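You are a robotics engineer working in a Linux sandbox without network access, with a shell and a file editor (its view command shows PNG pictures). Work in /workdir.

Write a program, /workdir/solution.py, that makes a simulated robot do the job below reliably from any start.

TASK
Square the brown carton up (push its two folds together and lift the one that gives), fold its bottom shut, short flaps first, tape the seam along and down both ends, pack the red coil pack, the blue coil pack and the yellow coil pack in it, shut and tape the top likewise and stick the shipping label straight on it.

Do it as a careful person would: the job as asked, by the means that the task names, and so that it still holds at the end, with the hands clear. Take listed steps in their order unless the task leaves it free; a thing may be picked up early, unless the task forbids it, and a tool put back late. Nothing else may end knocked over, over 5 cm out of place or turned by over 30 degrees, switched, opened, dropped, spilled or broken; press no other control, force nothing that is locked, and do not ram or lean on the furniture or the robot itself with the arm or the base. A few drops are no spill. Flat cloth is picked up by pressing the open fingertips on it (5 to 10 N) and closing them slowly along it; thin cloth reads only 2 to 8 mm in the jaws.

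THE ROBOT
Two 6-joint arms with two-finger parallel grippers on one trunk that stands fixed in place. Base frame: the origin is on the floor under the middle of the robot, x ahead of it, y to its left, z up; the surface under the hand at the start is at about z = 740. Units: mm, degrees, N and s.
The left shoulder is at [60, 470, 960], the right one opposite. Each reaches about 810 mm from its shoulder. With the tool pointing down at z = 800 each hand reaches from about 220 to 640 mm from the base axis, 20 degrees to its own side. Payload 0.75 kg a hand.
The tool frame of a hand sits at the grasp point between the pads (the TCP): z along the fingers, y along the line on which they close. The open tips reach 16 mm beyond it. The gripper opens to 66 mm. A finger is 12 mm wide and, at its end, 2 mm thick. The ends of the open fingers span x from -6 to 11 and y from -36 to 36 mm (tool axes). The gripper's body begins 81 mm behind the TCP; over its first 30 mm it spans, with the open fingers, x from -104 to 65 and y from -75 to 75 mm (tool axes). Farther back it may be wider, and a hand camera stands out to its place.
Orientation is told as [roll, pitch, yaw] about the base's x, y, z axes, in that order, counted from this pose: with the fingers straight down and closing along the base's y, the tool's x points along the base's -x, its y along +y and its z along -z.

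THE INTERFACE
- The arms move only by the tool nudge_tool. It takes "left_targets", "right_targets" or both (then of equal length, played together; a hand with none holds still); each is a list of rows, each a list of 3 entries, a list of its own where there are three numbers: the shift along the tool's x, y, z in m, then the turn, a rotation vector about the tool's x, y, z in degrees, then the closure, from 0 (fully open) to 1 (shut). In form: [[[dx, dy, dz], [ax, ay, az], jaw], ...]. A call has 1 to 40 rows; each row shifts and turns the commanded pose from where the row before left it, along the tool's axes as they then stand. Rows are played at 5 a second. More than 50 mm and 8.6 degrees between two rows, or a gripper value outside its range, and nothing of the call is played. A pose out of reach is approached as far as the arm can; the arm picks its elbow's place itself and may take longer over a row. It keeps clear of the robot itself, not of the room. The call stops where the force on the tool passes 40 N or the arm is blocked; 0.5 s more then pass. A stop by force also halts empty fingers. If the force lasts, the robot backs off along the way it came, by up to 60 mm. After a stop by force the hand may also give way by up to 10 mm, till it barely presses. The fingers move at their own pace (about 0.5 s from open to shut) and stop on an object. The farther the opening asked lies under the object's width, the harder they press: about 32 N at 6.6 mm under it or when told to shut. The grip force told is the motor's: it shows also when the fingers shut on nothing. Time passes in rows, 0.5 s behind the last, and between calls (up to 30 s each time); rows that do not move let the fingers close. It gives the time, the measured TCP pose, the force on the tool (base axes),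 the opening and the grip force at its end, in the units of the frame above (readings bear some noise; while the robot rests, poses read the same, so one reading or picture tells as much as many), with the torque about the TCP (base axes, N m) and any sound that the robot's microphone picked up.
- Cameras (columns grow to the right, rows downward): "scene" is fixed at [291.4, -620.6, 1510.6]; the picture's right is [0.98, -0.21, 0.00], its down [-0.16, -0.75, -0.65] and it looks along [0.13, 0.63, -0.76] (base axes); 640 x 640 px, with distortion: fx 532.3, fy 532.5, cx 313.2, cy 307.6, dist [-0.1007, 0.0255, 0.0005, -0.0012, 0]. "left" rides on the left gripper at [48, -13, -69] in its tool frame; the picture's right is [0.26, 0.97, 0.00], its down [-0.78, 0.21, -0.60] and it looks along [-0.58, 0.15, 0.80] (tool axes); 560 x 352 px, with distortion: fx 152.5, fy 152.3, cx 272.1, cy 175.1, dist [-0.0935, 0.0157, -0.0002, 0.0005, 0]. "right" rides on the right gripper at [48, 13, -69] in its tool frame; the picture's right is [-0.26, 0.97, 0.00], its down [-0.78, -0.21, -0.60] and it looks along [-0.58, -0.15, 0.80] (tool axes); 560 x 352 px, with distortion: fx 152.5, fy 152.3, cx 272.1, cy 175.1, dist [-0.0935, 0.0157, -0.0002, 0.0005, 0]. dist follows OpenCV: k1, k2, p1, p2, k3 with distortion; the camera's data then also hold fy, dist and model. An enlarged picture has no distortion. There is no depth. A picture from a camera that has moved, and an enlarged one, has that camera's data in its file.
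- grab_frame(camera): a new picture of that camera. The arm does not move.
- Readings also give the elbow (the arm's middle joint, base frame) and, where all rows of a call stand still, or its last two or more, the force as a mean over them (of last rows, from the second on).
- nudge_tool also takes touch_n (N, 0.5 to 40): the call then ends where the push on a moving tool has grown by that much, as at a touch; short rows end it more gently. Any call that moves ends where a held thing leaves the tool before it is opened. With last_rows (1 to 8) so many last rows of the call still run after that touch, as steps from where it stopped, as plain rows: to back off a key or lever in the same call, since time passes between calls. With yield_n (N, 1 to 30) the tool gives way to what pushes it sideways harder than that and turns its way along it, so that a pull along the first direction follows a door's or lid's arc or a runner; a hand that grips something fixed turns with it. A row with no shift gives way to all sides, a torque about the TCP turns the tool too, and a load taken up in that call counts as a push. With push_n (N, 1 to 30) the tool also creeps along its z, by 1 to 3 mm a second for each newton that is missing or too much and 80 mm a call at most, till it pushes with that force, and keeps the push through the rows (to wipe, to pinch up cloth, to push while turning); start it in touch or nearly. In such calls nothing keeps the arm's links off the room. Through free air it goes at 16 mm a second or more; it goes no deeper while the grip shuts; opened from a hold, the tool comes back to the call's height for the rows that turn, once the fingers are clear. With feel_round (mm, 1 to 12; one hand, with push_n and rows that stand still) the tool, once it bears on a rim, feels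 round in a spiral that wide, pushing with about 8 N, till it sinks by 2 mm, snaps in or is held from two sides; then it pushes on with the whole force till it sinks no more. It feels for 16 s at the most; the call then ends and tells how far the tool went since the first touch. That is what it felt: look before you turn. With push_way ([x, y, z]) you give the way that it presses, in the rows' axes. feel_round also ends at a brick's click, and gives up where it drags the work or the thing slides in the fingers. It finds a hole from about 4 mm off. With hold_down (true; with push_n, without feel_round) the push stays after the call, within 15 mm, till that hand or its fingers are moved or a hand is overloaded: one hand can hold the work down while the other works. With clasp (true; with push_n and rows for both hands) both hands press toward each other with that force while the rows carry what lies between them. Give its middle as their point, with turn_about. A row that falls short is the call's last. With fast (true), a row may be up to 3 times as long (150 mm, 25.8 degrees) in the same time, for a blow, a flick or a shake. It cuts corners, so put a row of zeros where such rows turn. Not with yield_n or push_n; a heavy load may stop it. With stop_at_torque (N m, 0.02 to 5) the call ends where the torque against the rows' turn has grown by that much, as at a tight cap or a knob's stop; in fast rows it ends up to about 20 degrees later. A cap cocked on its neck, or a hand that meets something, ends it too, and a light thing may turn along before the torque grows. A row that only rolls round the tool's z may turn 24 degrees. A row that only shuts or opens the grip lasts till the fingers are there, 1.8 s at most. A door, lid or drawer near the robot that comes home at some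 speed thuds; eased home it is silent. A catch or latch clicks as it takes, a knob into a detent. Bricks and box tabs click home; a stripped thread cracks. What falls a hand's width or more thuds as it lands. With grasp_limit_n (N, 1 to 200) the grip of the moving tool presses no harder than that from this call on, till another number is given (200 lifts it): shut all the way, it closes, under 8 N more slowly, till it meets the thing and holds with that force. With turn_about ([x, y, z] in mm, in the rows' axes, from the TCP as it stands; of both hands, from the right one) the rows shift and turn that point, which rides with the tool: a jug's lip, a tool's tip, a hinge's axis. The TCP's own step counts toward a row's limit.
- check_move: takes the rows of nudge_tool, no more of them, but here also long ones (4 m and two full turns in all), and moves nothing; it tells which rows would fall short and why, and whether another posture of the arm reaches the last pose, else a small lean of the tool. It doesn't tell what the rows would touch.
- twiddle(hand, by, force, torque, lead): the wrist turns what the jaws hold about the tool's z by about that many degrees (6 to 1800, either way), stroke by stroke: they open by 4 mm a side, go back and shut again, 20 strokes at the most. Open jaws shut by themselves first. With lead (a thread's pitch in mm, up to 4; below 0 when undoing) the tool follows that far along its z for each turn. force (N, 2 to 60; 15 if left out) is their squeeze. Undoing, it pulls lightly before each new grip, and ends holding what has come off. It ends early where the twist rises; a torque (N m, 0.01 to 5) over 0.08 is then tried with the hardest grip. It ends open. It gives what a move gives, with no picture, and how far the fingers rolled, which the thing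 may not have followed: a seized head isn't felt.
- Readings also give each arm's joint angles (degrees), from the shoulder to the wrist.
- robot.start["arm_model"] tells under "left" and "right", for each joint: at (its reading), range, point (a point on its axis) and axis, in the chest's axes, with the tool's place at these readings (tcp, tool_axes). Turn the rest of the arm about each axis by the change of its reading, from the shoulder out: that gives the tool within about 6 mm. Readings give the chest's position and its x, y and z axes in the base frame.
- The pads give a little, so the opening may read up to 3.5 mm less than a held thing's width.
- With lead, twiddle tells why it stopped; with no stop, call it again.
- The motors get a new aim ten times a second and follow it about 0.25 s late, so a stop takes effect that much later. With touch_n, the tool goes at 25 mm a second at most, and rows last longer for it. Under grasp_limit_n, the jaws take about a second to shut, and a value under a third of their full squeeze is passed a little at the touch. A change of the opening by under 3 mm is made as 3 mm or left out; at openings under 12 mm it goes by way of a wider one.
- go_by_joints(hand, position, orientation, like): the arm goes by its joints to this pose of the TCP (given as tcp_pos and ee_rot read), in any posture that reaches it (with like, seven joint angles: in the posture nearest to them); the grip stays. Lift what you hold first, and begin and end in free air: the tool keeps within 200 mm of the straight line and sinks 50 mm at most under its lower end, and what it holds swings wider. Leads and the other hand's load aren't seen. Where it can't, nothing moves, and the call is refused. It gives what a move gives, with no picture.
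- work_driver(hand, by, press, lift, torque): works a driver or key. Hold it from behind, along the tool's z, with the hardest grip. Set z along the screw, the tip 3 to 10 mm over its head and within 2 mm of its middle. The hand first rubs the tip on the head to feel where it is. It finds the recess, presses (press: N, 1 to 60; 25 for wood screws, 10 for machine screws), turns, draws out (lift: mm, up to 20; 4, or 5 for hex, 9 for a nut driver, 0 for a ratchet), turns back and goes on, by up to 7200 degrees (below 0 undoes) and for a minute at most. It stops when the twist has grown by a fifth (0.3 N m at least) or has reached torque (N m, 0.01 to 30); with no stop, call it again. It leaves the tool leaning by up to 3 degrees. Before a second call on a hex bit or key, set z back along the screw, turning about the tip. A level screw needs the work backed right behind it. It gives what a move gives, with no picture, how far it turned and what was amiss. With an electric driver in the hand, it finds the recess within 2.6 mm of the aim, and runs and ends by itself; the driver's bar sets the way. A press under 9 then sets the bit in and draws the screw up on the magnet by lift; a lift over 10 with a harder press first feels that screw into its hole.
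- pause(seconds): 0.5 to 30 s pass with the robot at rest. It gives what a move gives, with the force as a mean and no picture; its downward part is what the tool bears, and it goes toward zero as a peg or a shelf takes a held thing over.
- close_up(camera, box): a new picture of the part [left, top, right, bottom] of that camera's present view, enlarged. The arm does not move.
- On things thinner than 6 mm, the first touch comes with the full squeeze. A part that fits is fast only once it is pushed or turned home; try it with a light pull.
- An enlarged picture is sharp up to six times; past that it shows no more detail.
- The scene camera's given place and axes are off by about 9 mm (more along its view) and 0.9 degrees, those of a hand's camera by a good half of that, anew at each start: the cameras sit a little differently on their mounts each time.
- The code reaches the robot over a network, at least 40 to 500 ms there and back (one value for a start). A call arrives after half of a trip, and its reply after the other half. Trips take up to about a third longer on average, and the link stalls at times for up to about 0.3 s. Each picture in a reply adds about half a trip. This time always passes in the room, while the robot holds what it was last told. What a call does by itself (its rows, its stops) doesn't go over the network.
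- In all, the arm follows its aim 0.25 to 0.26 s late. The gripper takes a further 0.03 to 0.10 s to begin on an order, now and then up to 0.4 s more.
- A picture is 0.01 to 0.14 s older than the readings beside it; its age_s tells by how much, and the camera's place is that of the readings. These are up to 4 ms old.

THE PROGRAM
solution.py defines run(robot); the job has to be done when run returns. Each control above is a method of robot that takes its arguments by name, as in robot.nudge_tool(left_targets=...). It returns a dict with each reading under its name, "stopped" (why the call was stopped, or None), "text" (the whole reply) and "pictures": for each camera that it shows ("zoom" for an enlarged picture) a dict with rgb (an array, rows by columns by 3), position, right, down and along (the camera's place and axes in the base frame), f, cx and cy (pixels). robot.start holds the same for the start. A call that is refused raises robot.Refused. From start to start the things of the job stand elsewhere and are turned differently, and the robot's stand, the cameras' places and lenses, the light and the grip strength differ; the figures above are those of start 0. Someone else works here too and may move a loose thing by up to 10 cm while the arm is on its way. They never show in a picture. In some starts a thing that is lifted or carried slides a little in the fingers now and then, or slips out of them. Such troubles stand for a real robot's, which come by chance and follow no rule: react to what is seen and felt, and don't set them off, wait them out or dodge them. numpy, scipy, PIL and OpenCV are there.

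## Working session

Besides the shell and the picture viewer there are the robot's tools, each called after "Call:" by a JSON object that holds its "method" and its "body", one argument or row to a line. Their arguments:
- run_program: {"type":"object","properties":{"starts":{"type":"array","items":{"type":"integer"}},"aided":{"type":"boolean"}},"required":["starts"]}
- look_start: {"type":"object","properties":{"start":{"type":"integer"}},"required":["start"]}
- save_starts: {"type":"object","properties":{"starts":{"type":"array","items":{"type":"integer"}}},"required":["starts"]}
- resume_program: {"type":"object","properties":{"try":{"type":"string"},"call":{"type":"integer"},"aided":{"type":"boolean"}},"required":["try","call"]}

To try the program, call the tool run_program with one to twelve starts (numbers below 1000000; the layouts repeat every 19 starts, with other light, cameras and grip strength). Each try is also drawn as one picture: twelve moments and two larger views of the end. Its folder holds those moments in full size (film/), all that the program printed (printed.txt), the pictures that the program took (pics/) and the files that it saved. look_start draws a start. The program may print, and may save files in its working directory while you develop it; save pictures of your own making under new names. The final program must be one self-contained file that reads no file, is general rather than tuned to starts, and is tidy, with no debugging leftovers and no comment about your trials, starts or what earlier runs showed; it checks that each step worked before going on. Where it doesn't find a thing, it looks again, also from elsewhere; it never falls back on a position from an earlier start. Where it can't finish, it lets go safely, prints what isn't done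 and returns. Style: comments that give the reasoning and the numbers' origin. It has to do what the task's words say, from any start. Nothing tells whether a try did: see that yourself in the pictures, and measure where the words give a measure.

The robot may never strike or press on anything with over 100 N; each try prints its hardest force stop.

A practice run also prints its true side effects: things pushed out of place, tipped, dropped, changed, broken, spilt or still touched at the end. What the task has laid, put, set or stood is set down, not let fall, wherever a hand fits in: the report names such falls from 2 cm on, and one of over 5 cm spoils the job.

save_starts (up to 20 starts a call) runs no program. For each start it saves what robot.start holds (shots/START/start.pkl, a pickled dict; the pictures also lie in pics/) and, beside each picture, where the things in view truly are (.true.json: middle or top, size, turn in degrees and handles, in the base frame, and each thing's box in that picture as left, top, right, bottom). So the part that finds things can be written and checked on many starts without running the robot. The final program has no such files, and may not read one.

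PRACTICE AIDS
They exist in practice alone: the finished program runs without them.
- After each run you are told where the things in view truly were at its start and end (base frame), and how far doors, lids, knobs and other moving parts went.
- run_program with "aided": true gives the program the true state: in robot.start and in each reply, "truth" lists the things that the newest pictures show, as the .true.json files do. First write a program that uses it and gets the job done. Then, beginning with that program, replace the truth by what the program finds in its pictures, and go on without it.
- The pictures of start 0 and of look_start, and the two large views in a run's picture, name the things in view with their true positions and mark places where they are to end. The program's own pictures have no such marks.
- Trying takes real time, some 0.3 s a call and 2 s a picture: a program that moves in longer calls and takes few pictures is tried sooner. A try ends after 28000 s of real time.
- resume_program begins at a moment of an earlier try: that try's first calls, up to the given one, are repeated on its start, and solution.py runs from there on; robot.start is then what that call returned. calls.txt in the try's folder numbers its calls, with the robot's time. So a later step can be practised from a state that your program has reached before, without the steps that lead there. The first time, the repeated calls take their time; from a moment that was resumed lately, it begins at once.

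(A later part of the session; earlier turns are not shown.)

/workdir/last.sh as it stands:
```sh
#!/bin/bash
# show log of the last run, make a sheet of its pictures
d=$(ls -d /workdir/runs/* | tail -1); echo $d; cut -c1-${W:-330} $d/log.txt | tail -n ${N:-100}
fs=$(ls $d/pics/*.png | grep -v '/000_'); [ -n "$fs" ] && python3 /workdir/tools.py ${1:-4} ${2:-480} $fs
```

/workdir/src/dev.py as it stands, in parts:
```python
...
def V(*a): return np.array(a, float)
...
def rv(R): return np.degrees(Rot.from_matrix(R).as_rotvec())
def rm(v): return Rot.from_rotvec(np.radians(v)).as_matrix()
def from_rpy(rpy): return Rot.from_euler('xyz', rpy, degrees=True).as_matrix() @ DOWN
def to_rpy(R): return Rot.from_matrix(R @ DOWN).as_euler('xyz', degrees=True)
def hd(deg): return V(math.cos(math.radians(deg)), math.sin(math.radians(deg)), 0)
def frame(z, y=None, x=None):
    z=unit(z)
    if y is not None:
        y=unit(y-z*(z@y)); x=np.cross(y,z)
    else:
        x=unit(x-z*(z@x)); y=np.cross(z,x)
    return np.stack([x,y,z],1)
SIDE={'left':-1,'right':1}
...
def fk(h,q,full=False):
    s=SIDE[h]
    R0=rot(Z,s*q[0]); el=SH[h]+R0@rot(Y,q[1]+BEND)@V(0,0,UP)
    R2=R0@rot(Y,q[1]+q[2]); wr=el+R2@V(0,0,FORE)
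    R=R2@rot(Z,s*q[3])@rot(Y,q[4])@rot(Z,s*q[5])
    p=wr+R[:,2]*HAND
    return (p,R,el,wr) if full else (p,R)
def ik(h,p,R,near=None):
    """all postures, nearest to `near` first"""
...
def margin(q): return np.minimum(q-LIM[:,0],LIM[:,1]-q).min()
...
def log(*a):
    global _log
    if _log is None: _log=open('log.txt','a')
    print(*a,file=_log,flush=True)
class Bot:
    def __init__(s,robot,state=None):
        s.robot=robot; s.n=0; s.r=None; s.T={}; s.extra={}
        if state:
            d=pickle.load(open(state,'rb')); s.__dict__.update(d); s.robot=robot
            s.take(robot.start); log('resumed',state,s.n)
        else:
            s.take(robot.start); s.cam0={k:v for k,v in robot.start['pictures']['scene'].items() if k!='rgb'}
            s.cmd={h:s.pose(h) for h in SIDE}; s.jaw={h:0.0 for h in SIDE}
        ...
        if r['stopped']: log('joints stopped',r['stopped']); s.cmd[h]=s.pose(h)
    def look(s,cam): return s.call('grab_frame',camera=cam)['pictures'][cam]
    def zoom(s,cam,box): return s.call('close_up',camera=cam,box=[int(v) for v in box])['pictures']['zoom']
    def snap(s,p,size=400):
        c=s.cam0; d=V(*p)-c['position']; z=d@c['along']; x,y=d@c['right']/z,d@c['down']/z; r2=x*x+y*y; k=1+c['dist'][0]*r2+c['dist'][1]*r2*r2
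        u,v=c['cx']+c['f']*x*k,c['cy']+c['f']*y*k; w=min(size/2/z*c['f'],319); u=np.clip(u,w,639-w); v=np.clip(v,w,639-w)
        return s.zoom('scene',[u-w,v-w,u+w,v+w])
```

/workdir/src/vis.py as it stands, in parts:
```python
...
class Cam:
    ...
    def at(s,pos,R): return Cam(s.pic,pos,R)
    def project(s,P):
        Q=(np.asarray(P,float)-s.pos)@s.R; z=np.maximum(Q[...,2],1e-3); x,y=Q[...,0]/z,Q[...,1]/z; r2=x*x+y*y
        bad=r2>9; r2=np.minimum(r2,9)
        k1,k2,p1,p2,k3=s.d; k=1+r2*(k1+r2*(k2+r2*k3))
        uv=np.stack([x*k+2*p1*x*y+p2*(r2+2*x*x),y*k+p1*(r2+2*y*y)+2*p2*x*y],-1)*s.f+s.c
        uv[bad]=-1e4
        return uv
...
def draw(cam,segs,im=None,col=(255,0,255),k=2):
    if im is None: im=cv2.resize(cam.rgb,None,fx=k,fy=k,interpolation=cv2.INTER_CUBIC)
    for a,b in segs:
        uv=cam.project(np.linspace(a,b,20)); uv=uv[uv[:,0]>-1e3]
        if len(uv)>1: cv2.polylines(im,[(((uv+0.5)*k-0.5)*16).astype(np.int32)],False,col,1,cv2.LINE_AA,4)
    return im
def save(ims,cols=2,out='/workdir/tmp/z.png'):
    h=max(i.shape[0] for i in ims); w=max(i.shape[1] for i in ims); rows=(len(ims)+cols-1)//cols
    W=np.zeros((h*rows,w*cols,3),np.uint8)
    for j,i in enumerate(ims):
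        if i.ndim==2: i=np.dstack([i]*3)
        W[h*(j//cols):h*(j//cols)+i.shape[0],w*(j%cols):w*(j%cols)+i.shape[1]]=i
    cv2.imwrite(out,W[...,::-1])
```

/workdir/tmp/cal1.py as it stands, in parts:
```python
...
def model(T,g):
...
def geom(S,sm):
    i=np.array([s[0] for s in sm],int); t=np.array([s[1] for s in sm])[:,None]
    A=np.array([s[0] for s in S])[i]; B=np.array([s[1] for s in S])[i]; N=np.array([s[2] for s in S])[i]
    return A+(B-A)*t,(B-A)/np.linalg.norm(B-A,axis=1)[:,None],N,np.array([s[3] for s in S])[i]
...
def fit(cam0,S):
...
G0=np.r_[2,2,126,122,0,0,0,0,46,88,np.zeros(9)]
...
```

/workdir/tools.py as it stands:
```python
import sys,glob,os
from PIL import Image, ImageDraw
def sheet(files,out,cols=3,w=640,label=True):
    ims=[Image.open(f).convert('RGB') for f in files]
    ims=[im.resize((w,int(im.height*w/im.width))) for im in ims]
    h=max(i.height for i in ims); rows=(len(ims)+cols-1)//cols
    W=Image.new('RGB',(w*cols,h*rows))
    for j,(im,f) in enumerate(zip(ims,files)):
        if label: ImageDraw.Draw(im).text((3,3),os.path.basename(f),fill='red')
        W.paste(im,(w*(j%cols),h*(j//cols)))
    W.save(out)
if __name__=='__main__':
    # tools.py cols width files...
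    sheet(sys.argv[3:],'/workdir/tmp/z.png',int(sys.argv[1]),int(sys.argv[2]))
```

View /workdir/tmp/z.png

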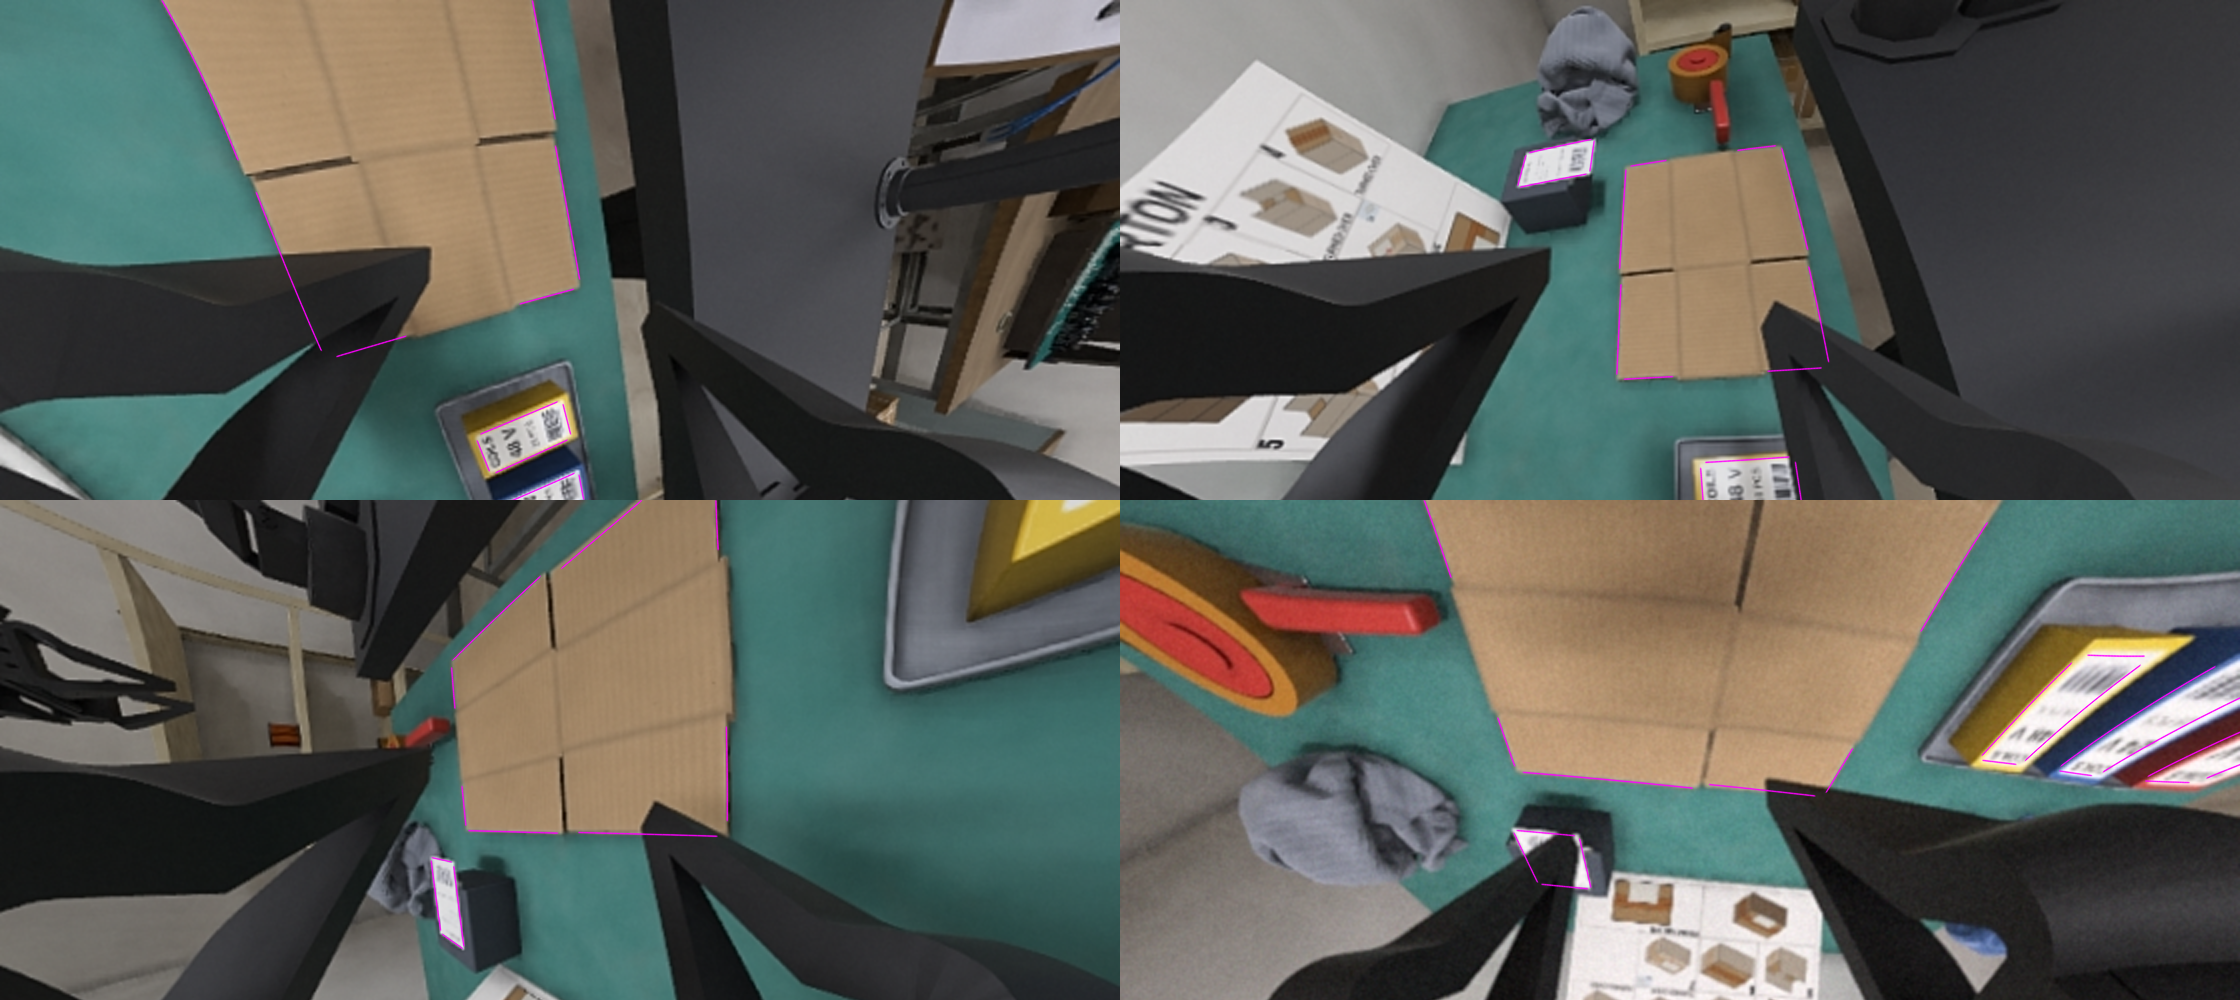

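```bash
cd /workdir; cat > tmp/cal2.py <<'EOF'
import sys; sys.path.insert(0,'/workdir/src'); sys.path.insert(0,'/workdir/tmp')
from cal1 import *
np.set_printoptions(precision=2)
def axes(h,q):
    s=SIDE[h]; R0=rot(Z,s*q[0]); el=SH[h]+R0@rot(Y,q[1]+BEND)@V(0,0,UP); R2=R0@rot(Y,q[1]+q[2]); wr=el+R2@V(0,0,FORE)
    R3=R2@rot(Z,s*q[3]); R=R3@rot(Y,q[4])@rot(Z,s*q[5])
    return np.array([s*Z,R0[:,1],R0[:,1],s*R2[:,2],R3[:,1],s*R[:,2]]),np.array([SH[h],SH[h],el,wr,wr,wr]),R
def gtorque(h,q):
    A,P,R=axes(h,q); el,wr=P[2],P[3]
    M=[(0.8,SH[h]+(el-SH[h])*0.7,1),(0.75,el+(wr-el)*0.55,2),(0.8,wr+R[:,2]*85-R[:,0]*8,5)]
    return np.array([sum(A[j]@np.cross((c-P[j])/1000,-Z*9.81*m) for m,c,l in M if j<=l) for j in range(6)])
def run(runname,h,terms,fitgeo=True):
    D=pickle.load(open(runname+'/cal.pkl','rb')); F=[(i,f) for i,f in pickle.load(open(runname+'/fit.pkl','rb')) if D['data'][i]['h']==h and np.abs(f['x'][:3]).max()<30 and len(f['sm'])>40]
    obs=[]
    for i,f in F:
        d=D['data'][i]; r=d['r']; p=V(*r[h+'_tcp_pos']); R=from_rpy(r[h+'_ee_rot']); q=ik(h,p,R,np.delete(V(*r[h+'_joint angles']),2))[0]; cam=Cam(d['pic'])
        A,P,_=axes(h,q); Fm=V(*r[h+'_ft_force']); Mm=V(*r[h+'_torque']); fr=np.array([A[j]@(np.cross((p-P[j])/1000,Fm)+Mm) for j in range(6)])
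        obs.append(dict(q=q,cam=cam,mp=R.T@(cam.pos-p),mR=R.T@cam.R,g=gtorque(h,q),fr=fr,f=f,p=p,R=R))
    names=['off']+terms
    def pose(x,o):
        dq=x[6:12].copy()
        for k,t in enumerate(terms):
            c=x[12+6*k:18+6*k]
            dq+=c*{'g':o['g'],'sg':np.tanh(o['g']/0.05),'fr':o['fr'],'sfr':np.tanh(o['fr']/0.05),'q':o['q']/100,'sin':np.sin(np.radians(o['q'])),'cos':np.cos(np.radians(o['q']))}[t]
        return fk(h,o['q']+dq)
    n=12+6*len(terms)
    def res(x,per=False):
        S=model(D['T'],G0+x[n:n+19]); out=[]
        for o in obs:
            p,R=pose(x,o); cam=o['cam'].at(p+R@(o['mp']+x[:3])+x[-6:-3],rm(x[-3:])@R@rm(x[3:6])@o['mR']); f=o['f']
            out.append(((cam.project(geom(S,f['sm'])[0])-f['obs'])*f['n']).sum(1))
        if per: return out
        return np.concatenate(out+[x[:3]/5,x[3:6]/1,x[6:n]/5,x[n:n+19]/1,x[-6:-3]*(0.3 if BASE else 100),x[-3:]*100])
    r=least_squares(res,np.zeros(n+25),loss='soft_l1',f_scale=0.5,max_nfev=15); x=r.x
    per=res(x,True)
    print(runname[-7:],h,terms,'med',round(np.median(np.abs(np.concatenate(per))),3),'p90',round(np.percentile([np.median(np.abs(p)) for p in per],90),2),len(obs))
    print('    mount',x[:6],'base',x[-6:-3])
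    for k,t in enumerate(names): print('   ',t,x[6+6*k:12+6*k])
    if VERB: print('    geo',(G0+x[n:n+19])[:10])
    return x
BASE=False;VERB=True
if __name__=='__main__':
  for rn in ('runs/007_start5','runs/007_start15'):
    for h in SIDE:
        for terms in eval(sys.argv[1]): run(rn,h,terms)
EOF
time python3 tmp/cal2.py "[[],['g'],['g','sg']]"
```

```text
_start5 left [] med 0.169 p90 0.22 44
    mount [-11.36   1.6    6.45  -0.19  -0.39  -0.05] base [-0. -0.  0.]
    off [ 0.47  0.13 -0.3  -1.47  0.38  1.18]
    geo [  0.88   3.68 126.4  122.    -2.39   2.13  -0.37   0.6   45.85  90.43]
_start5 left ['g'] med 0.189 p90 0.25 44
    mount [-10.68   1.53   5.63  -0.19  -0.47  -0.04] base [ 0.   -0.46  0.  ]
    off [ 0.46  0.39 -0.55 -1.53  0.41  1.1 ]
    g [-0.   -0.02  0.01 -0.07 -0.06  0.19]
    geo [  1.36   2.2  126.78 122.    -0.9    0.1   -0.27   0.23  45.84  88.99]
_start5 left ['g', 'sg'] med 0.183 p90 0.23 44
    mount [-10.62   1.43   5.61  -0.18  -0.49   0.1 ] base [0.63 0.4  0.  ]
    off [ 0.55  0.24 -0.37 -1.74  0.41  1.02]
    g [-0.   -0.02 -0.   -0.19  0.03  0.04]
    sg [-0.    0.24 -0.37 -0.01 -0.03  0.11]
    geo [  1.39   2.02 126.94 122.    -0.73   0.16  -0.25   0.16  45.88  88.82]
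_start5 right [] med 0.329 p90 0.46 32
    mount [-4.39 -0.31  4.73 -0.22 -0.84 -3.19] base [-0.21 -0.18  0.05]
    off [-0.65 -0.03  0.22  1.84 -0.89 -2.5 ]
    geo [  1.91   2.21 127.19 122.     0.64   0.11  -0.23   0.58  46.    88.  ]
_start5 right ['g'] med 0.304 p90 0.47 32
    mount [-4.73 -0.11  3.19 -0.17 -0.72 -3.25] base [ 0.24 -0.   -0.  ]
    off [-0.69  0.07  0.26  1.97 -0.96 -2.33]
    g [-0.    0.02 -0.02 -0.31 -0.53 -0.39]
    geo [  1.73   2.08 127.18 122.     0.71   0.16  -0.25   0.45  46.    88.  ]
_start5 right ['g', 'sg'] med 0.302 p90 0.47 32
    mount [-4.57 -0.14  3.21 -0.2  -0.76 -3.28] base [-0.21 -0.   -0.  ]
    off [-0.65  0.03  0.14  1.81 -0.96 -2.42]
    g [ 0.    0.02 -0.02 -0.42 -0.46 -0.03]
    sg [ 0.    0.03  0.14  0.02 -0.   -0.34]
    geo [  1.78   2.28 127.19 122.     0.68   0.05  -0.19   0.44  46.    88.  ]
start15 left [] med 0.188 p90 0.25 45
    mount [-6.16  4.14  3.35  0.04 -0.3   1.1 ] base [-0.02  0.    0.  ]
    off [-0.29 -0.11  0.07  1.35 -0.43 -3.3 ]
    geo [  2.64   1.63 126.38 122.    -0.93   0.58  -0.01  -0.19  45.64  89.52]
start15 left ['g'] med 0.2 p90 0.28 45
    mount [-6.66  4.33  3.54 -0.01 -0.21  0.83] base [-0. -0.  0.]
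    off [-0.36 -0.31  0.47  1.81 -0.49 -3.2 ]
    g [ 0.    0.01 -0.01  0.07 -0.03  0.08]
    geo [  2.31   2.1  126.21 122.    -1.4    0.34  -0.16   0.1   45.42  90.51]
start15 left ['g', 'sg'] med 0.229 p90 0.3 45
    mount [-4.74  3.59  2.27  0.01 -0.47  1.32] base [ 0. -0.  0.]
    off [-0.32  0.06 -0.08  0.96 -0.35 -3.34]
    g [ 0.    0.01 -0.08 -0.45 -0.1   0.02]
    sg [-0.    0.06 -0.08  0.04  0.   -0.13]
    geo [  2.61   1.54 126.61 122.    -0.51   0.43   0.03  -0.6   45.74  88.97]
start15 right [] med 0.291 p90 0.4 38
    mount [ 4.59 -0.2  -3.41 -0.52  0.21  0.07] base [-0.03 -0.    0.01]
    off [ 0.43  0.21 -0.3  -0.28 -0.4  -1.05]
    geo [  3.74   3.66 126.68 122.    -0.09   1.59   0.23  -0.23  46.    88.  ]
start15 right ['g'] med 0.257 p90 0.33 38
    mount [ 4.13 -0.33 -2.33 -0.54  0.26  0.1 ] base [-0.02  0.   -0.  ]
    off [ 0.3  -0.5   0.19 -0.18 -0.45 -1.07]
    g [-0.    0.05 -0.05  0.41  0.37  0.19]
    geo [  3.89   3.34 126.69 122.    -0.37   1.02   0.15   0.2   46.    88.  ]
start15 right ['g', 'sg'] med 0.264 p90 0.39 38
    mount [ 3.73 -0.27 -2.11 -0.51  0.32  0.06] base [-0.  0. -0.]
    off [ 0.25 -0.3   0.16 -0.15 -0.46 -0.98]
    g [-0.    0.05 -0.06  0.65  0.65 -0.04]
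    sg [-0.   -0.3   0.16 -0.06 -0.07  0.02]
    geo [  3.67   3.33 126.61 122.    -0.45   0.9    0.09   0.16  46.    88.  ]
real	0m49.505s
user	1m5.400s
sys	0m0.213s
```

```bash
cd /workdir
cat > tmp/a.py <<'EOF'
import sys; sys.path.insert(0,'/workdir/src')
from vis import *
M={('5','left'):V(-10.7,1.5,5.6,-.19,-.47,0),('5','right'):V(-4.6,-.1,3.2,-.2,-.76,-3.28),('15','left'):V(-6.4,4.2,3.4,0,-.25,1),('15','right'):V(4.1,-.3,-2.4,-.53,.26,.1)}
ims=[]
for (n,h),m in M.items():
    D=pickle.load(open(f'runs/007_start{n}/cal.pkl','rb'))
    ds=[d for d in D['data'] if d['h']==h]
    for d in (ds[20],ds[-3]):
        r=d['r']; p=V(*r[h+'_tcp_pos']); R=from_rpy(r[h+'_ee_rot']); cam=Cam(d['pic']); w=r[h+'_gripper_width']/2
        c0=cam.at(R.T@(cam.pos-p),R.T@cam.R); c1=cam.at(c0.pos+m[:3],rm(m[3:])@c0.R)
        segs=[(V(a,s*w,16),V(b,s*w,c)) for s in (1,-1) for a,b,c in ((-6,6,16),(6,6,-20),(-6,-6,-20))]
        im=draw(c0,segs,k=3); im=draw(c1,segs,im,(255,255,0),3); ims.append(im[300:750,500:1200]); print(n,h,w,c0.pos)
save(ims,4)
im=cv2.imread('tmp/z.png'); cv2.imwrite('tmp/z.png',cv2.resize(np.clip((im/255.)**0.6*255,0,255).astype(np.uint8),None,fx=0.7,fy=0.7))
EOF
python3 tmp/a.py
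```

```text
5 left 33.0 [ 47.3 -12.  -69.1]
5 left 16.5 [ 47.  -12.6 -69. ]
5 right 33.0 [ 47.3  13.  -69. ]
5 right 16.5 [ 47.7  13.4 -68.5]
15 left 32.95 [ 48.4 -12.4 -69.8]
15 left 16.55 [ 48.4 -12.3 -68.9]
15 right 32.95 [ 48.8  12.1 -69.4]
15 right 16.55 [ 48.4  12.  -68.8]
```

View /workdir/tmp/z.png

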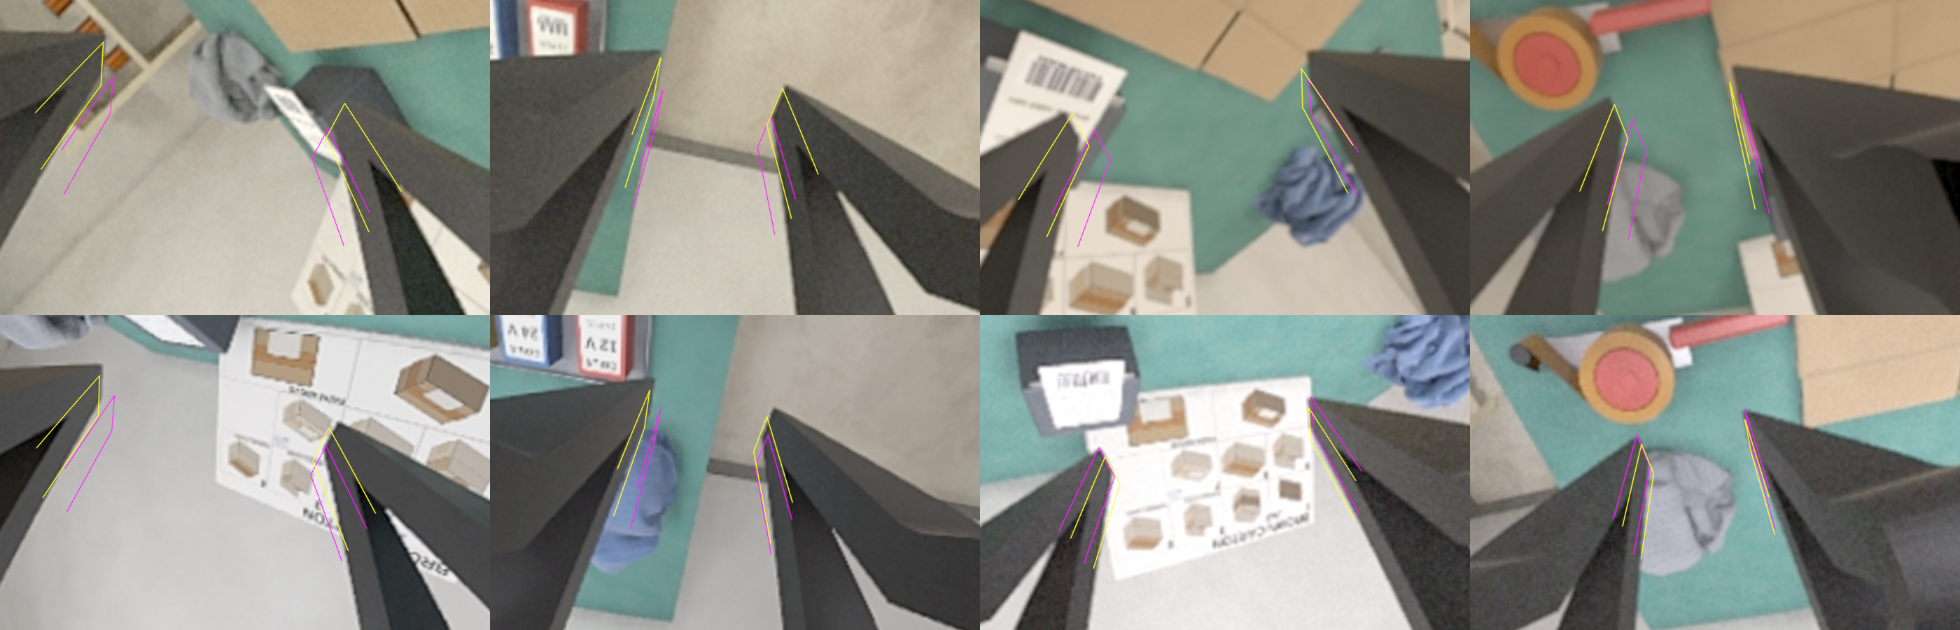

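```bash
cd /workdir; cat > tmp/a.py <<'EOF'
import sys; sys.path.insert(0,'/workdir/src'); sys.path.insert(0,'/workdir/tmp')
from cal2 import *
for n in ('5','15'):
  D=pickle.load(open(f'runs/007_start{n}/cal.pkl','rb'))
  for h in SIDE:
    ds=[d for d in D['data'] if d['h']==h and 'jaw' not in d]; rows=[]
    for a,d in zip(ds,ds[1:]):
        r=d['r']; q=np.delete(V(*r[h+'_joint angles']),2); p=V(*r[h+'_tcp_pos']); R=from_rpy(r[h+'_ee_rot'])
        qc=ik(h,*d['cmd'],q)[0]; p0,R0=a['cmd']; p1,R1=d['cmd']; qb=ik(h,p1+(p0-p1)*0.15,R1@rm(rv(R1.T@R0)*0.15),q)[0]
        A,P,_=axes(h,q); Fm=V(*r[h+'_ft_force']); Mm=V(*r[h+'_torque']); fr=np.array([A[j]@(np.cross((p-P[j])/1000,Fm)+Mm) for j in range(6)])
        rows.append((q-qc,qc-qb,gtorque(h,q),fr))
    E,Dq,G,FR=[np.array(x) for x in zip(*rows)]
    print(n,h)
    for j in range(6):
        m=np.abs(Dq[:,j])>0.8; A=np.c_[np.sign(Dq[m,j]),G[m,j],np.ones(m.sum())]; c=np.linalg.lstsq(A,E[m,j],rcond=None)[0]
        k=np.polyfit(E[:,j],FR[:,j],1)
        print('  j',j,'sign,grav,const',c,'resid',np.std(A@c-E[m,j]).round(2),'| torque per deg',k,'res',np.std(np.polyval(k,E[:,j])-FR[:,j]).round(2))
EOF
python3 tmp/a.py
```

```text
5 left
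  j 0 sign,grav,const [-0.13  0.    0.09] resid 0.12 | torque per deg [2.57 0.13] res 2.03
  j 1 sign,grav,const [-1.09  0.17 -0.73] resid 0.33 | torque per deg [0.71 0.37] res 1.81
  j 2 sign,grav,const [-0.44 -0.39  1.12] resid 0.48 | torque per deg [2.39 1.61] res 3.13
  j 3 sign,grav,const [-0.36 -0.29 -0.59] resid 0.43 | torque per deg [-0.06 -0.04] res 0.49
  j 4 sign,grav,const [-0.17  0.91  0.06] resid 0.34 | torque per deg [-0.38  0.92] res 2.96
  j 5 sign,grav,const [-0.26 -3.04  0.39] resid 0.5 | torque per deg [-0.03  0.01] res 0.07
5 right
  j 0 sign,grav,const [-0.12  0.   -0.2 ] resid 0.24 | torque per deg [1.25 0.33] res 1.25
  j 1 sign,grav,const [-0.86  0.05  0.17] resid 0.27 | torque per deg [0.49 0.3 ] res 0.86
  j 2 sign,grav,const [-0.3   0.19 -0.62] resid 0.23 | torque per deg [4.99 0.97] res 2.18
  j 3 sign,grav,const [-0.16 -0.49  0.33] resid 0.48 | torque per deg [-0.15 -0.01] res 0.54
  j 4 sign,grav,const [-0.26 -0.13  0.24] resid 0.24 | torque per deg [-1.64  1.19] res 1.53
  j 5 sign,grav,const [-0.24  0.49 -0.21] resid 0.5 | torque per deg [0.02 0.01] res 0.05
15 left
  j 0 sign,grav,const [-0.15  0.    0.06] resid 0.14 | torque per deg [1.4  0.19] res 1.79
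  j 1 sign,grav,const [-1.1   0.19 -0.83] resid 0.35 | torque per deg [0.54 0.63] res 1.41
  j 2 sign,grav,const [-0.36 -0.61  2.19] resid 0.59 | torque per deg [2.07 0.94] res 2.98
  j 3 sign,grav,const [-0.24  0.02  0.03] resid 0.42 | torque per deg [-0.27 -0.08] res 0.5
  j 4 sign,grav,const [-0.23  0.74  0.21] resid 0.28 | torque per deg [-0.57  1.08] res 2.69
  j 5 sign,grav,const [-0.33 -0.36  0.2 ] resid 0.45 | torque per deg [ 0.   -0.01] res 0.06
15 right
  j 0 sign,grav,const [-0.12  0.   -0.19] resid 0.21 | torque per deg [2.06 0.53] res 1.59
  j 1 sign,grav,const [-1.22  0.26 -1.  ] resid 0.42 | torque per deg [0.43 0.47] res 0.93
  j 2 sign,grav,const [-0.35 -0.15  0.3 ] resid 0.48 | torque per deg [2.71 1.28] res 2.87
  j 3 sign,grav,const [-0.17  0.13  0.51] resid 0.41 | torque per deg [-0.13 -0.08] res 0.59
  j 4 sign,grav,const [-0.22 -0.38  0.36] resid 0.31 | torque per deg [-2.31  1.43] res 2.27
  j 5 sign,grav,const [-0.19  0.99 -0.34] resid 0.52 | torque per deg [-0.01 -0.01] res 0.04
```

```bash
cd /workdir
python3 - <<'EOF'
s=open('/workdir/src/dev.py').read()
i=s.index('class Bot:')
s=s[:i]+'''BAND=V(.13,1.0,.35,.25,.22,.25)
OFFS={5:{'left':V(.47,.13,-.3,-1.47,.38,1.18),'right':V(-.65,-.03,.22,1.84,-.89,-5.3)},
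      15:{'left':V(-.29,-.11,.07,1.35,-.43,-2.6),'right':V(.43,.21,-.3,-.28,-.4,-1.05)}}
def tilt(d,a,x=None):
    """tool leaning by a degrees from straight down toward horizontal d; camera trails"""
    return frame(-Z*math.cos(math.radians(a))+d*math.sin(math.radians(a)),x=(-d-Z*1e-3 if a<80 else -Z) if x is None else x)
def tcp(tip,R): return tip-R[:,2]*16
class Bot:
    def __init__(s,robot,state=None,start=None):
        s.robot=robot; s.n=0; s.r=None; s.T={}; s.extra={}
        if state:
            d=pickle.load(open(state,'rb')); s.__dict__.update(d); s.robot=robot
            s.take(robot.start); log('resumed',state,s.n)
        else:
            s.take(robot.start); s.cam0={k:v for k,v in robot.start['pictures']['scene'].items() if k!='rgb'}
            s.off=OFFS[start]; s.cmd={h:s.read(h) for h in SIDE}; s.jaw={h:0.0 for h in SIDE}
            s.qg={h:s.q(h) for h in SIDE}; s.lead={h:np.zeros(6) for h in SIDE}; s.goal={h:s.pose(h) for h in SIDE}
    def save(s,name=''):
        pickle.dump({k:v for k,v in s.__dict__.items() if k!='robot'},open(f'state_{name or s.n}.pkl','wb')); log('## checkpoint',name,'call',s.n)
    def take(s,r):
        if 'time' in r: s.r={k:v for k,v in r.items() if k!='pictures'}
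        for t in r.get('truth') or []: s.T[t['name']]=t
    def call(s,name,**k):
        s.n+=1; r=getattr(s.robot,name)(**k); s.take(r); return r
    def read(s,h): return V(*s.r[h+'_tcp_pos']),from_rpy(s.r[h+'_ee_rot'])
    def q(s,h):
        q=np.delete(V(*s.r[h+'_joint angles']),2); qs=ik(h,*s.read(h),q)
        return (qs[0] if qs and abs(q[4])>10 else q)+s.off[h]
    def pose(s,h): return fk(h,s.q(h))
    def force(s,h): return V(*s.r[h+'_ft_force'])
    def width(s,h): return s.r[h+'_gripper_width']
    def show(s,h,tag=''):
        p,R=s.pose(h); log(f"[{s.n}]",tag,h[0],p,'err',p-s.goal[h][0],rv(R@s.goal[h][1].T),'F',s.force(h).round(0),'w',s.width(h),'q',s.q(h).round(0))
    def angles(s,tag=''):
        c=s.T.get('brown carton',{}); A={n[13:]:round(t['now']) for n,t in s.T.items() if 'now' in t}
        log(f'[{s.n}]',tag,'carton',c.get('centre'),c.get('yaw'),c.get('tilt'),'wall',A.get('left wall'),*[f"{e} LRFB {[A.get(w+' '+e+' flap') for w in ('left','right','front','back')]}" for e in ('bottom','top')])
    def move(s,left=None,right=None,step=30,turn=7,settle=0,**opt):
        """each hand: list of (p,R[,jaw]) true waypoints (None keeps), equal length"""
        paths={h:w for h,w in (('left',left),('right',right)) if w is not None}
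        paths={h:([w] if isinstance(w,tuple) else w) for h,w in paths.items()}
        cur={h:(s.goal[h][0],s.goal[h][1],s.jaw[h]) for h in paths}; seq={h:[] for h in paths}
        for i in range(len(next(iter(paths.values())))):
            nxt={}
            for h in paths:
                w=tuple(paths[h][i])+(None,)*3; nxt[h]=tuple(c if a is None else a for a,c in zip(w,cur[h]))
            n=max(1,*[math.ceil(max(np.linalg.norm(nxt[h][0]-cur[h][0])/step,np.linalg.norm(rv(cur[h][1].T@nxt[h][1]))/min(turn,5.5))-1e-6) for h in paths])
            for h in paths:
                (p0,R0,j0),(p1,R1,j1)=cur[h],nxt[h]; a=rv(R0.T@R1)
                seq[h]+=[(p0+(p1-p0)*k/n,R0@rm(a*k/n),j1) for k in range(1,n+1)]
            cur=nxt
        for h in paths: seq[h]+=[seq[h][-1]]*settle
        N=len(next(iter(seq.values()))); plan={h:[] for h in paths}
        for h in paths:
            q=s.qg[h]; lead=s.lead[h]
            for k,(p,R,j) in enumerate(seq[h]):
                qs=ik(h,p,R,q)
                if not qs or margin(qs[0])<0 or np.abs(qs[0]-q).max()>60:
                    log('!! ik trouble',h,k,N,p,q,qs[0] if qs else None); raise RuntimeError('ik')
                lead=np.clip(lead+(qs[0]-q)/0.25,-1,1); q=qs[0]
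                plan[h].append((fk(h,q-s.off[h]+lead*BAND),q,lead,(p,R),j))
        for a in range(0,N,40):
            args=dict(opt); first={h:s.cmd[h] for h in paths}
            for h in paths:
                p,R=s.cmd[h]; rows=[]
                for (p1,R1),s.qg[h],s.lead[h],s.goal[h],s.jaw[h] in plan[h][a:a+40]:
                    rows.append([(R.T@(p1-p)/1000).tolist(),rv(R.T@R1).tolist(),float(s.jaw[h])]); p,R=p1,R1
                args[h+'_targets']=rows; s.cmd[h]=(p,R)
            r=s.call('nudge_tool',**args)
            notes=[l for l in r['text'].split('\\n') if not any(l.startswith(k) for k in ('time','left_','right_','chest','left joints','right joints'))]
            if notes: log(f'[{s.n}] note:',' | '.join(notes)[:300])
            if r['stopped']:
                for h in paths: s.cmd[h]=s.read(h); s.qg[h]=s.q(h); s.goal[h]=s.pose(h); s.lead[h]=np.zeros(6)
                return r['stopped']
    def go(s,h,p=None,R=None,jaw=None,**k): return s.move(**{h:(p,R,jaw)},**k)
    def path(s,h,w,**k): return s.move(**{h:w},**k)
    def by(s,h,d,**k): return s.go(h,s.goal[h][0]+V(*d),**k)
    def joints(s,h,p,R,like=None):
        q=ik(h,p,R,s.qg[h] if like is None else like); q=[a for a in q if margin(a)>0][0]; pc,Rc=fk(h,q-s.off[h])
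        r=s.call('go_by_joints',hand=h,position=pc.tolist(),orientation=to_rpy(Rc).tolist(),like=np.insert(q-s.off[h],2,0).tolist())
        s.cmd[h]=(pc,Rc); s.qg[h]=q; s.goal[h]=(p,R); s.lead[h]=np.zeros(6)
        if r['stopped']: log('joints stopped',r['stopped'])
'''+s[s.index('    def look(s'):]
open('/workdir/src/dev.py','w').write(s)
EOF
cat > solution.py <<'EOF'
import sys; sys.path.insert(0,'/workdir/src')
from dev import *
def run(robot):
    b=Bot(robot,start=5)
    c=b.T['brown carton']; e=hd(c['yaw']); f=np.cross(Z,e); O=V(*c['centre']); O[2]=740
    A=O-110*e; B=O+110*e; C=O+260*e
    RL=tilt(e,25); RR=tilt(-e,35)
    b.move(left=(tcp(A-e*20+Z*50,RL),RL),right=(tcp(C+e*20+Z*50,RR),RR))
    b.move(left=(tcp(A-e*15+Z*4,RL),RL),right=(tcp(C+e*15+Z*5,RR),RR),step=8)
    for h in SIDE: b.show(h); b.look(h)
    b.save()
    b.move(left=(b.goal['left'][0]+e*8,None),right=(b.goal['right'][0]-e*10,None),step=3)
    for i in range(4):
        b.by('right',-e*4,step=3); b.show('right'); b.show('left'); b.angles()
    b.look('right'); b.look('left')
    for i in range(4):
        b.by('right',-e*2+Z*8,step=3); b.show('right'); b.angles()
    b.look('right'); b.snap(O+e*80,550)
    b.save()
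EOF
sed -i 's/^fs=.*/fs=$(ls $d\/pics\/*.png | grep -v "\/000_" | tail -n ${P:-12}); [ -n "$fs" ] \&\& python3 \/workdir\/tools.py ${1:-3} ${2:-420} $fs/' last.sh
```

```text
(no output)
```

Call:
{"method": "run_program", "body": {
  "starts": [5],
  "aided": true
}}

```text
start 5: the program ran to its end; ended at 17 s after 17 calls; force stops 0; side effects: order carton is still touched; order carton right is still touched; order carton back is still touched; order carton left is still touched; picture: runs/008_start5/film.png
truly, at the start (base frame, mm): brown carton middle [412.0, -144.0, 742.0], turned -83.0 degrees; red coil pack middle [423.0, 302.0, 766.0], turned -88.0 degrees; brown carton inside top [368.0, -150.0, 819.0], turned -83.0 degrees; blue coil pack middle [425.0, 214.0, 766.0], turned -90.0 degrees; yellow coil pack middle [426.0, 126.0, 766.0], turned -87.0 degrees; shipping label middle [619.0, -307.0, 815.0], turned -84.0 degrees; grey pack tray middle [425.0, 214.0, 747.0], turned -89.0 degrees; brown carton front bottom flap middle [324.0, -156.0, 742.0], turned to 0.0 degrees (shut 90.0, open 0.0); brown carton left bottom flap middle [324.0, -121.0, 749.0], turned to 0.0 degrees (shut 90.0, open 0.0); brown carton left wall middle [408.0, -110.0, 749.0], turned to 2.0 degrees (shut 90.0, open 0.0); brown carton back bottom flap middle [344.0, -305.0, 751.0], turned to 0.2 degrees (shut 90.0, open 0.0); brown carton back wall middle [432.0, -293.0, 751.0], turned to 178.0 degrees (shut 90.0, open 0.0); blue work shirt middle [625.0, 288.0, 784.0], its own corners (two of the hem, then the upper outer ends) [[533.0, 280.0, 743.0], [636.0, 306.0, 742.0], [545.0, 164.0, 752.0], [558.0, 347.0, 741.0]], the middle of its top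 edge [734.0, 257.0, 745.0], 12% lying open; brown carton right wall middle [436.0, -328.0, 744.0], turned to 2.0 degrees (shut 90.0, open 0.0); brown carton left top flap middle [492.0, -99.0, 749.0], turned to 0.0 degrees (shut 90.0, open 0.0); brown carton front top flap middle [501.0, -133.0, 742.0], turned to 0.0 degrees (shut 90.0, open 0.0)
truly, at the end (base frame, mm): brown carton middle [415.0, -137.0, 743.0], turned -84.0 degrees; red coil pack middle [423.0, 302.0, 766.0], turned -88.0 degrees; brown carton inside top [370.0, -142.0, 819.0], turned -84.0 degrees; blue coil pack middle [425.0, 214.0, 766.0], turned -90.0 degrees; yellow coil pack middle [426.0, 126.0, 766.0], turned -87.0 degrees; shipping label middle [619.0, -307.0, 815.0], turned -84.0 degrees; brown carton left wall middle [411.0, -100.0, 763.0], turned to 12.7 degrees (shut 90.0, open 0.0); brown carton right wall middle [434.0, -319.0, 758.0], turned to 12.7 degrees (shut 90.0, open 0.0); brown carton left bottom flap middle [326.0, -109.0, 763.0], turned to 0.0 degrees (shut 90.0, open 0.0); brown carton left top flap middle [495.0, -91.0, 763.0], turned to 0.0 degrees (shut 90.0, open 0.0); brown carton back wall middle [430.0, -282.0, 779.0], turned to 167.3 degrees (shut 90.0, open 0.0); brown carton right bottom flap middle [350.0, -328.0, 758.0], turned to -0.0 degrees (shut 90.0, open 0.0); brown carton right top flap middle [519.0, -310.0, 759.0], turned to -0.0 degrees (shut 90.0, open 0.0); brown carton front bottom flap middle [326.0, -146.0, 743.0], turned to 0.0 degrees (shut 90.0, open 0.0); brown carton back bottom flap middle [342.0, -292.0, 779.0], turned to 0.3 degrees (shut 90.0, open 0.0); brown carton front top flap middle [503.0, -127.0, 743.0], turned to -0.0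 degrees (shut 90.0, open 0.0)
truly, parts that move: brown carton front bottom flap turns from 90 (shut) to 0 (open) degrees: 0 at the start, 0 to 0 on the way, 0 at the end; brown carton left bottom flap turns from 90 (shut) to 0 (open) degrees: 0 at the start, 0 to 0 on the way, 0 at the end; brown carton left wall turns from 90 (shut) to 0 (open) degrees: 2 at the start, 2 to 12.7 on the way, 12.7 at the end; brown carton back bottom flap turns from 90 (shut) to 0 (open) degrees: 0.2 at the start, 0.2 to 0.3 on the way, 0.3 at the end; brown carton back wall turns from 90 (shut) to 0 (open) degrees: 178 at the start, 167.3 to 178 on the way, 167.3 at the end; brown carton right wall turns from 90 (shut) to 0 (open) degrees: 2 at the start, 2 to 12.7 on the way, 12.7 at the end; brown carton left top flap turns from 90 (shut) to 0 (open) degrees: 0 at the start, 0 to 0 on the way, 0 at the end; brown carton front top flap turns from 90 (shut) to 0 (open) degrees: 0 at the start, 0 to 0 on the way, -0 at the end
```

```bash
cd /workdir; ./last.sh
```

```text
/workdir/runs/008_start5
[2]  l [395.5 -11.5 758.8] err [-0.4  1.8  0.3] [ 0.5  0.1 -0.3] F [-12.  16.  11.] w 66.0 q [ 51.  50.  75.  22.  37. -48.]
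[3]  r [ 445.2 -422.4  757.8] err [-1.4  3.7 -0.3] [ 0.8  0.6 -0. ] F [-11.  -1.   8.] w 65.8 q [ -10.   37.  106.   42.   56. -137.]
## checkpoint  call 4
[6]  r [ 445.4 -409.   757.5] err [ 0.5  3.1 -0.6] [ 1.   0.3 -0.5] F [10. -3. -1.] w 66.0 q [  -8.   37.  107.   44.   55. -136.]
[6]  l [398.4 -17.9 758.6] err [1.5 3.3 0.1] [ 0.6  0.  -0.4] F [-8. 14.  9.] w 66.0 q [ 51.  51.  72.  21.  38. -47.]
[6]  carton [414.0, -140.0, 742.0] -84.0 0 wall 2 bottom LRFB [0, 0, 0, 0] top LRFB [0, 0, 0, 0]
[7]  r [ 445.5 -406.2  757.6] err [ 1.1  2.  -0.5] [ 0.9  0.4 -0.5] F [ 9. -4. -5.] w 66.0 q [  -7.   37.  107.   44.   55. -136.]
[7]  l [398.6 -18.1 758.7] err [1.6 3.1 0.2] [ 0.6  0.  -0.3] F [-7. 13.  9.] w 66.0 q [ 51.  51.  72.  21.  38. -47.]
[7]  carton [413.0, -137.0, 742.0] -84.0 0 wall 2 bottom LRFB [0, 0, 0, 0] top LRFB [0, 0, 0, 0]
[8]  r [ 445.5 -405.8  757.6] err [ 1.6 -1.5 -0.5] [ 0.7  0.1 -0.9] F [11. -6. -4.] w 66.0 q [  -7.   37.  108.   44.   54. -136.]
[8]  l [398.7 -18.2 758.6] err [1.7 3.  0.1] [ 0.6  0.1 -0.1] F [-6. 12.  8.] w 66.0 q [ 51.  51.  72.  21.  38. -47.]
[8]  carton [414.0, -137.0, 742.0] -84.0 0 wall 2 bottom LRFB [0, 0, 0, 0] top LRFB [0, 0, 0, 0]
[9]  r [ 445.7 -405.4  757.8] err [ 2.2 -5.2 -0.3] [ 0.3 -0.2 -1. ] F [ 12. -11.  -4.] w 66.0 q [  -7.   37.  108.   44.   54. -136.]
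[9]  l [398.8 -18.2 758.6] err [1.8 3.  0.1] [ 0.6  0.1 -0.1] F [-6. 12.  9.] w 66.0 q [ 51.  51.  72.  21.  38. -47.]
[9]  carton [414.0, -137.0, 742.0] -84.0 0 wall 2 bottom LRFB [0, 0, 0, 0] top LRFB [0, 0, 0, 0]
[12]  r [ 443.6 -404.9  762.3] err [ 0.4 -6.6 -3.8] [ 0.2  0.1 -0.8] F [  8. -10. -10.] w 66.0 q [  -7.   36.  108.   44.   54. -135.]
[12]  carton [415.0, -137.0, 743.0] -84.0 0 wall 2 bottom LRFB [0, 0, 0, 0] top LRFB [0, 0, 0, 0]
[13]  r [ 443.9 -404.9  770.5] err [ 0.9 -8.6 -3.6] [ 0.1 -0.1 -0.9] F [ 12. -12. -10.] w 66.0 q [  -7.   34.  109.   43.   55. -134.]
[13]  carton [415.0, -137.0, 745.0] -84.0 1 wall 3 bottom LRFB [0, 0, 0, 0] top LRFB [0, 0, 0, 0]
[14]  r [ 444.1 -403.8  778.4] err [ 1.4 -9.5 -3.8] [ 0.1 -0.1 -0.9] F [ 11. -12.  -9.] w 66.0 q [  -7.   33.  109.   43.   56. -133.]
[14]  carton [415.0, -137.0, 744.0] -84.0 1 wall 7 bottom LRFB [0, 0, 0, 0] top LRFB [0, 0, 0, 0]
[15]  r [ 443.9 -401.8  786.9] err [ 1.4 -9.5 -3.2] [-0.1 -0.1 -0.8] F [ 10. -11.  -8.] w 66.0 q [  -7.   32.  109.   42.   56. -132.]
[15]  carton [415.0, -137.0, 743.0] -84.0 0 wall 13 bottom LRFB [0, 0, 0, 0] top LRFB [0, 0, 0, 0]
## checkpoint  call 17
```

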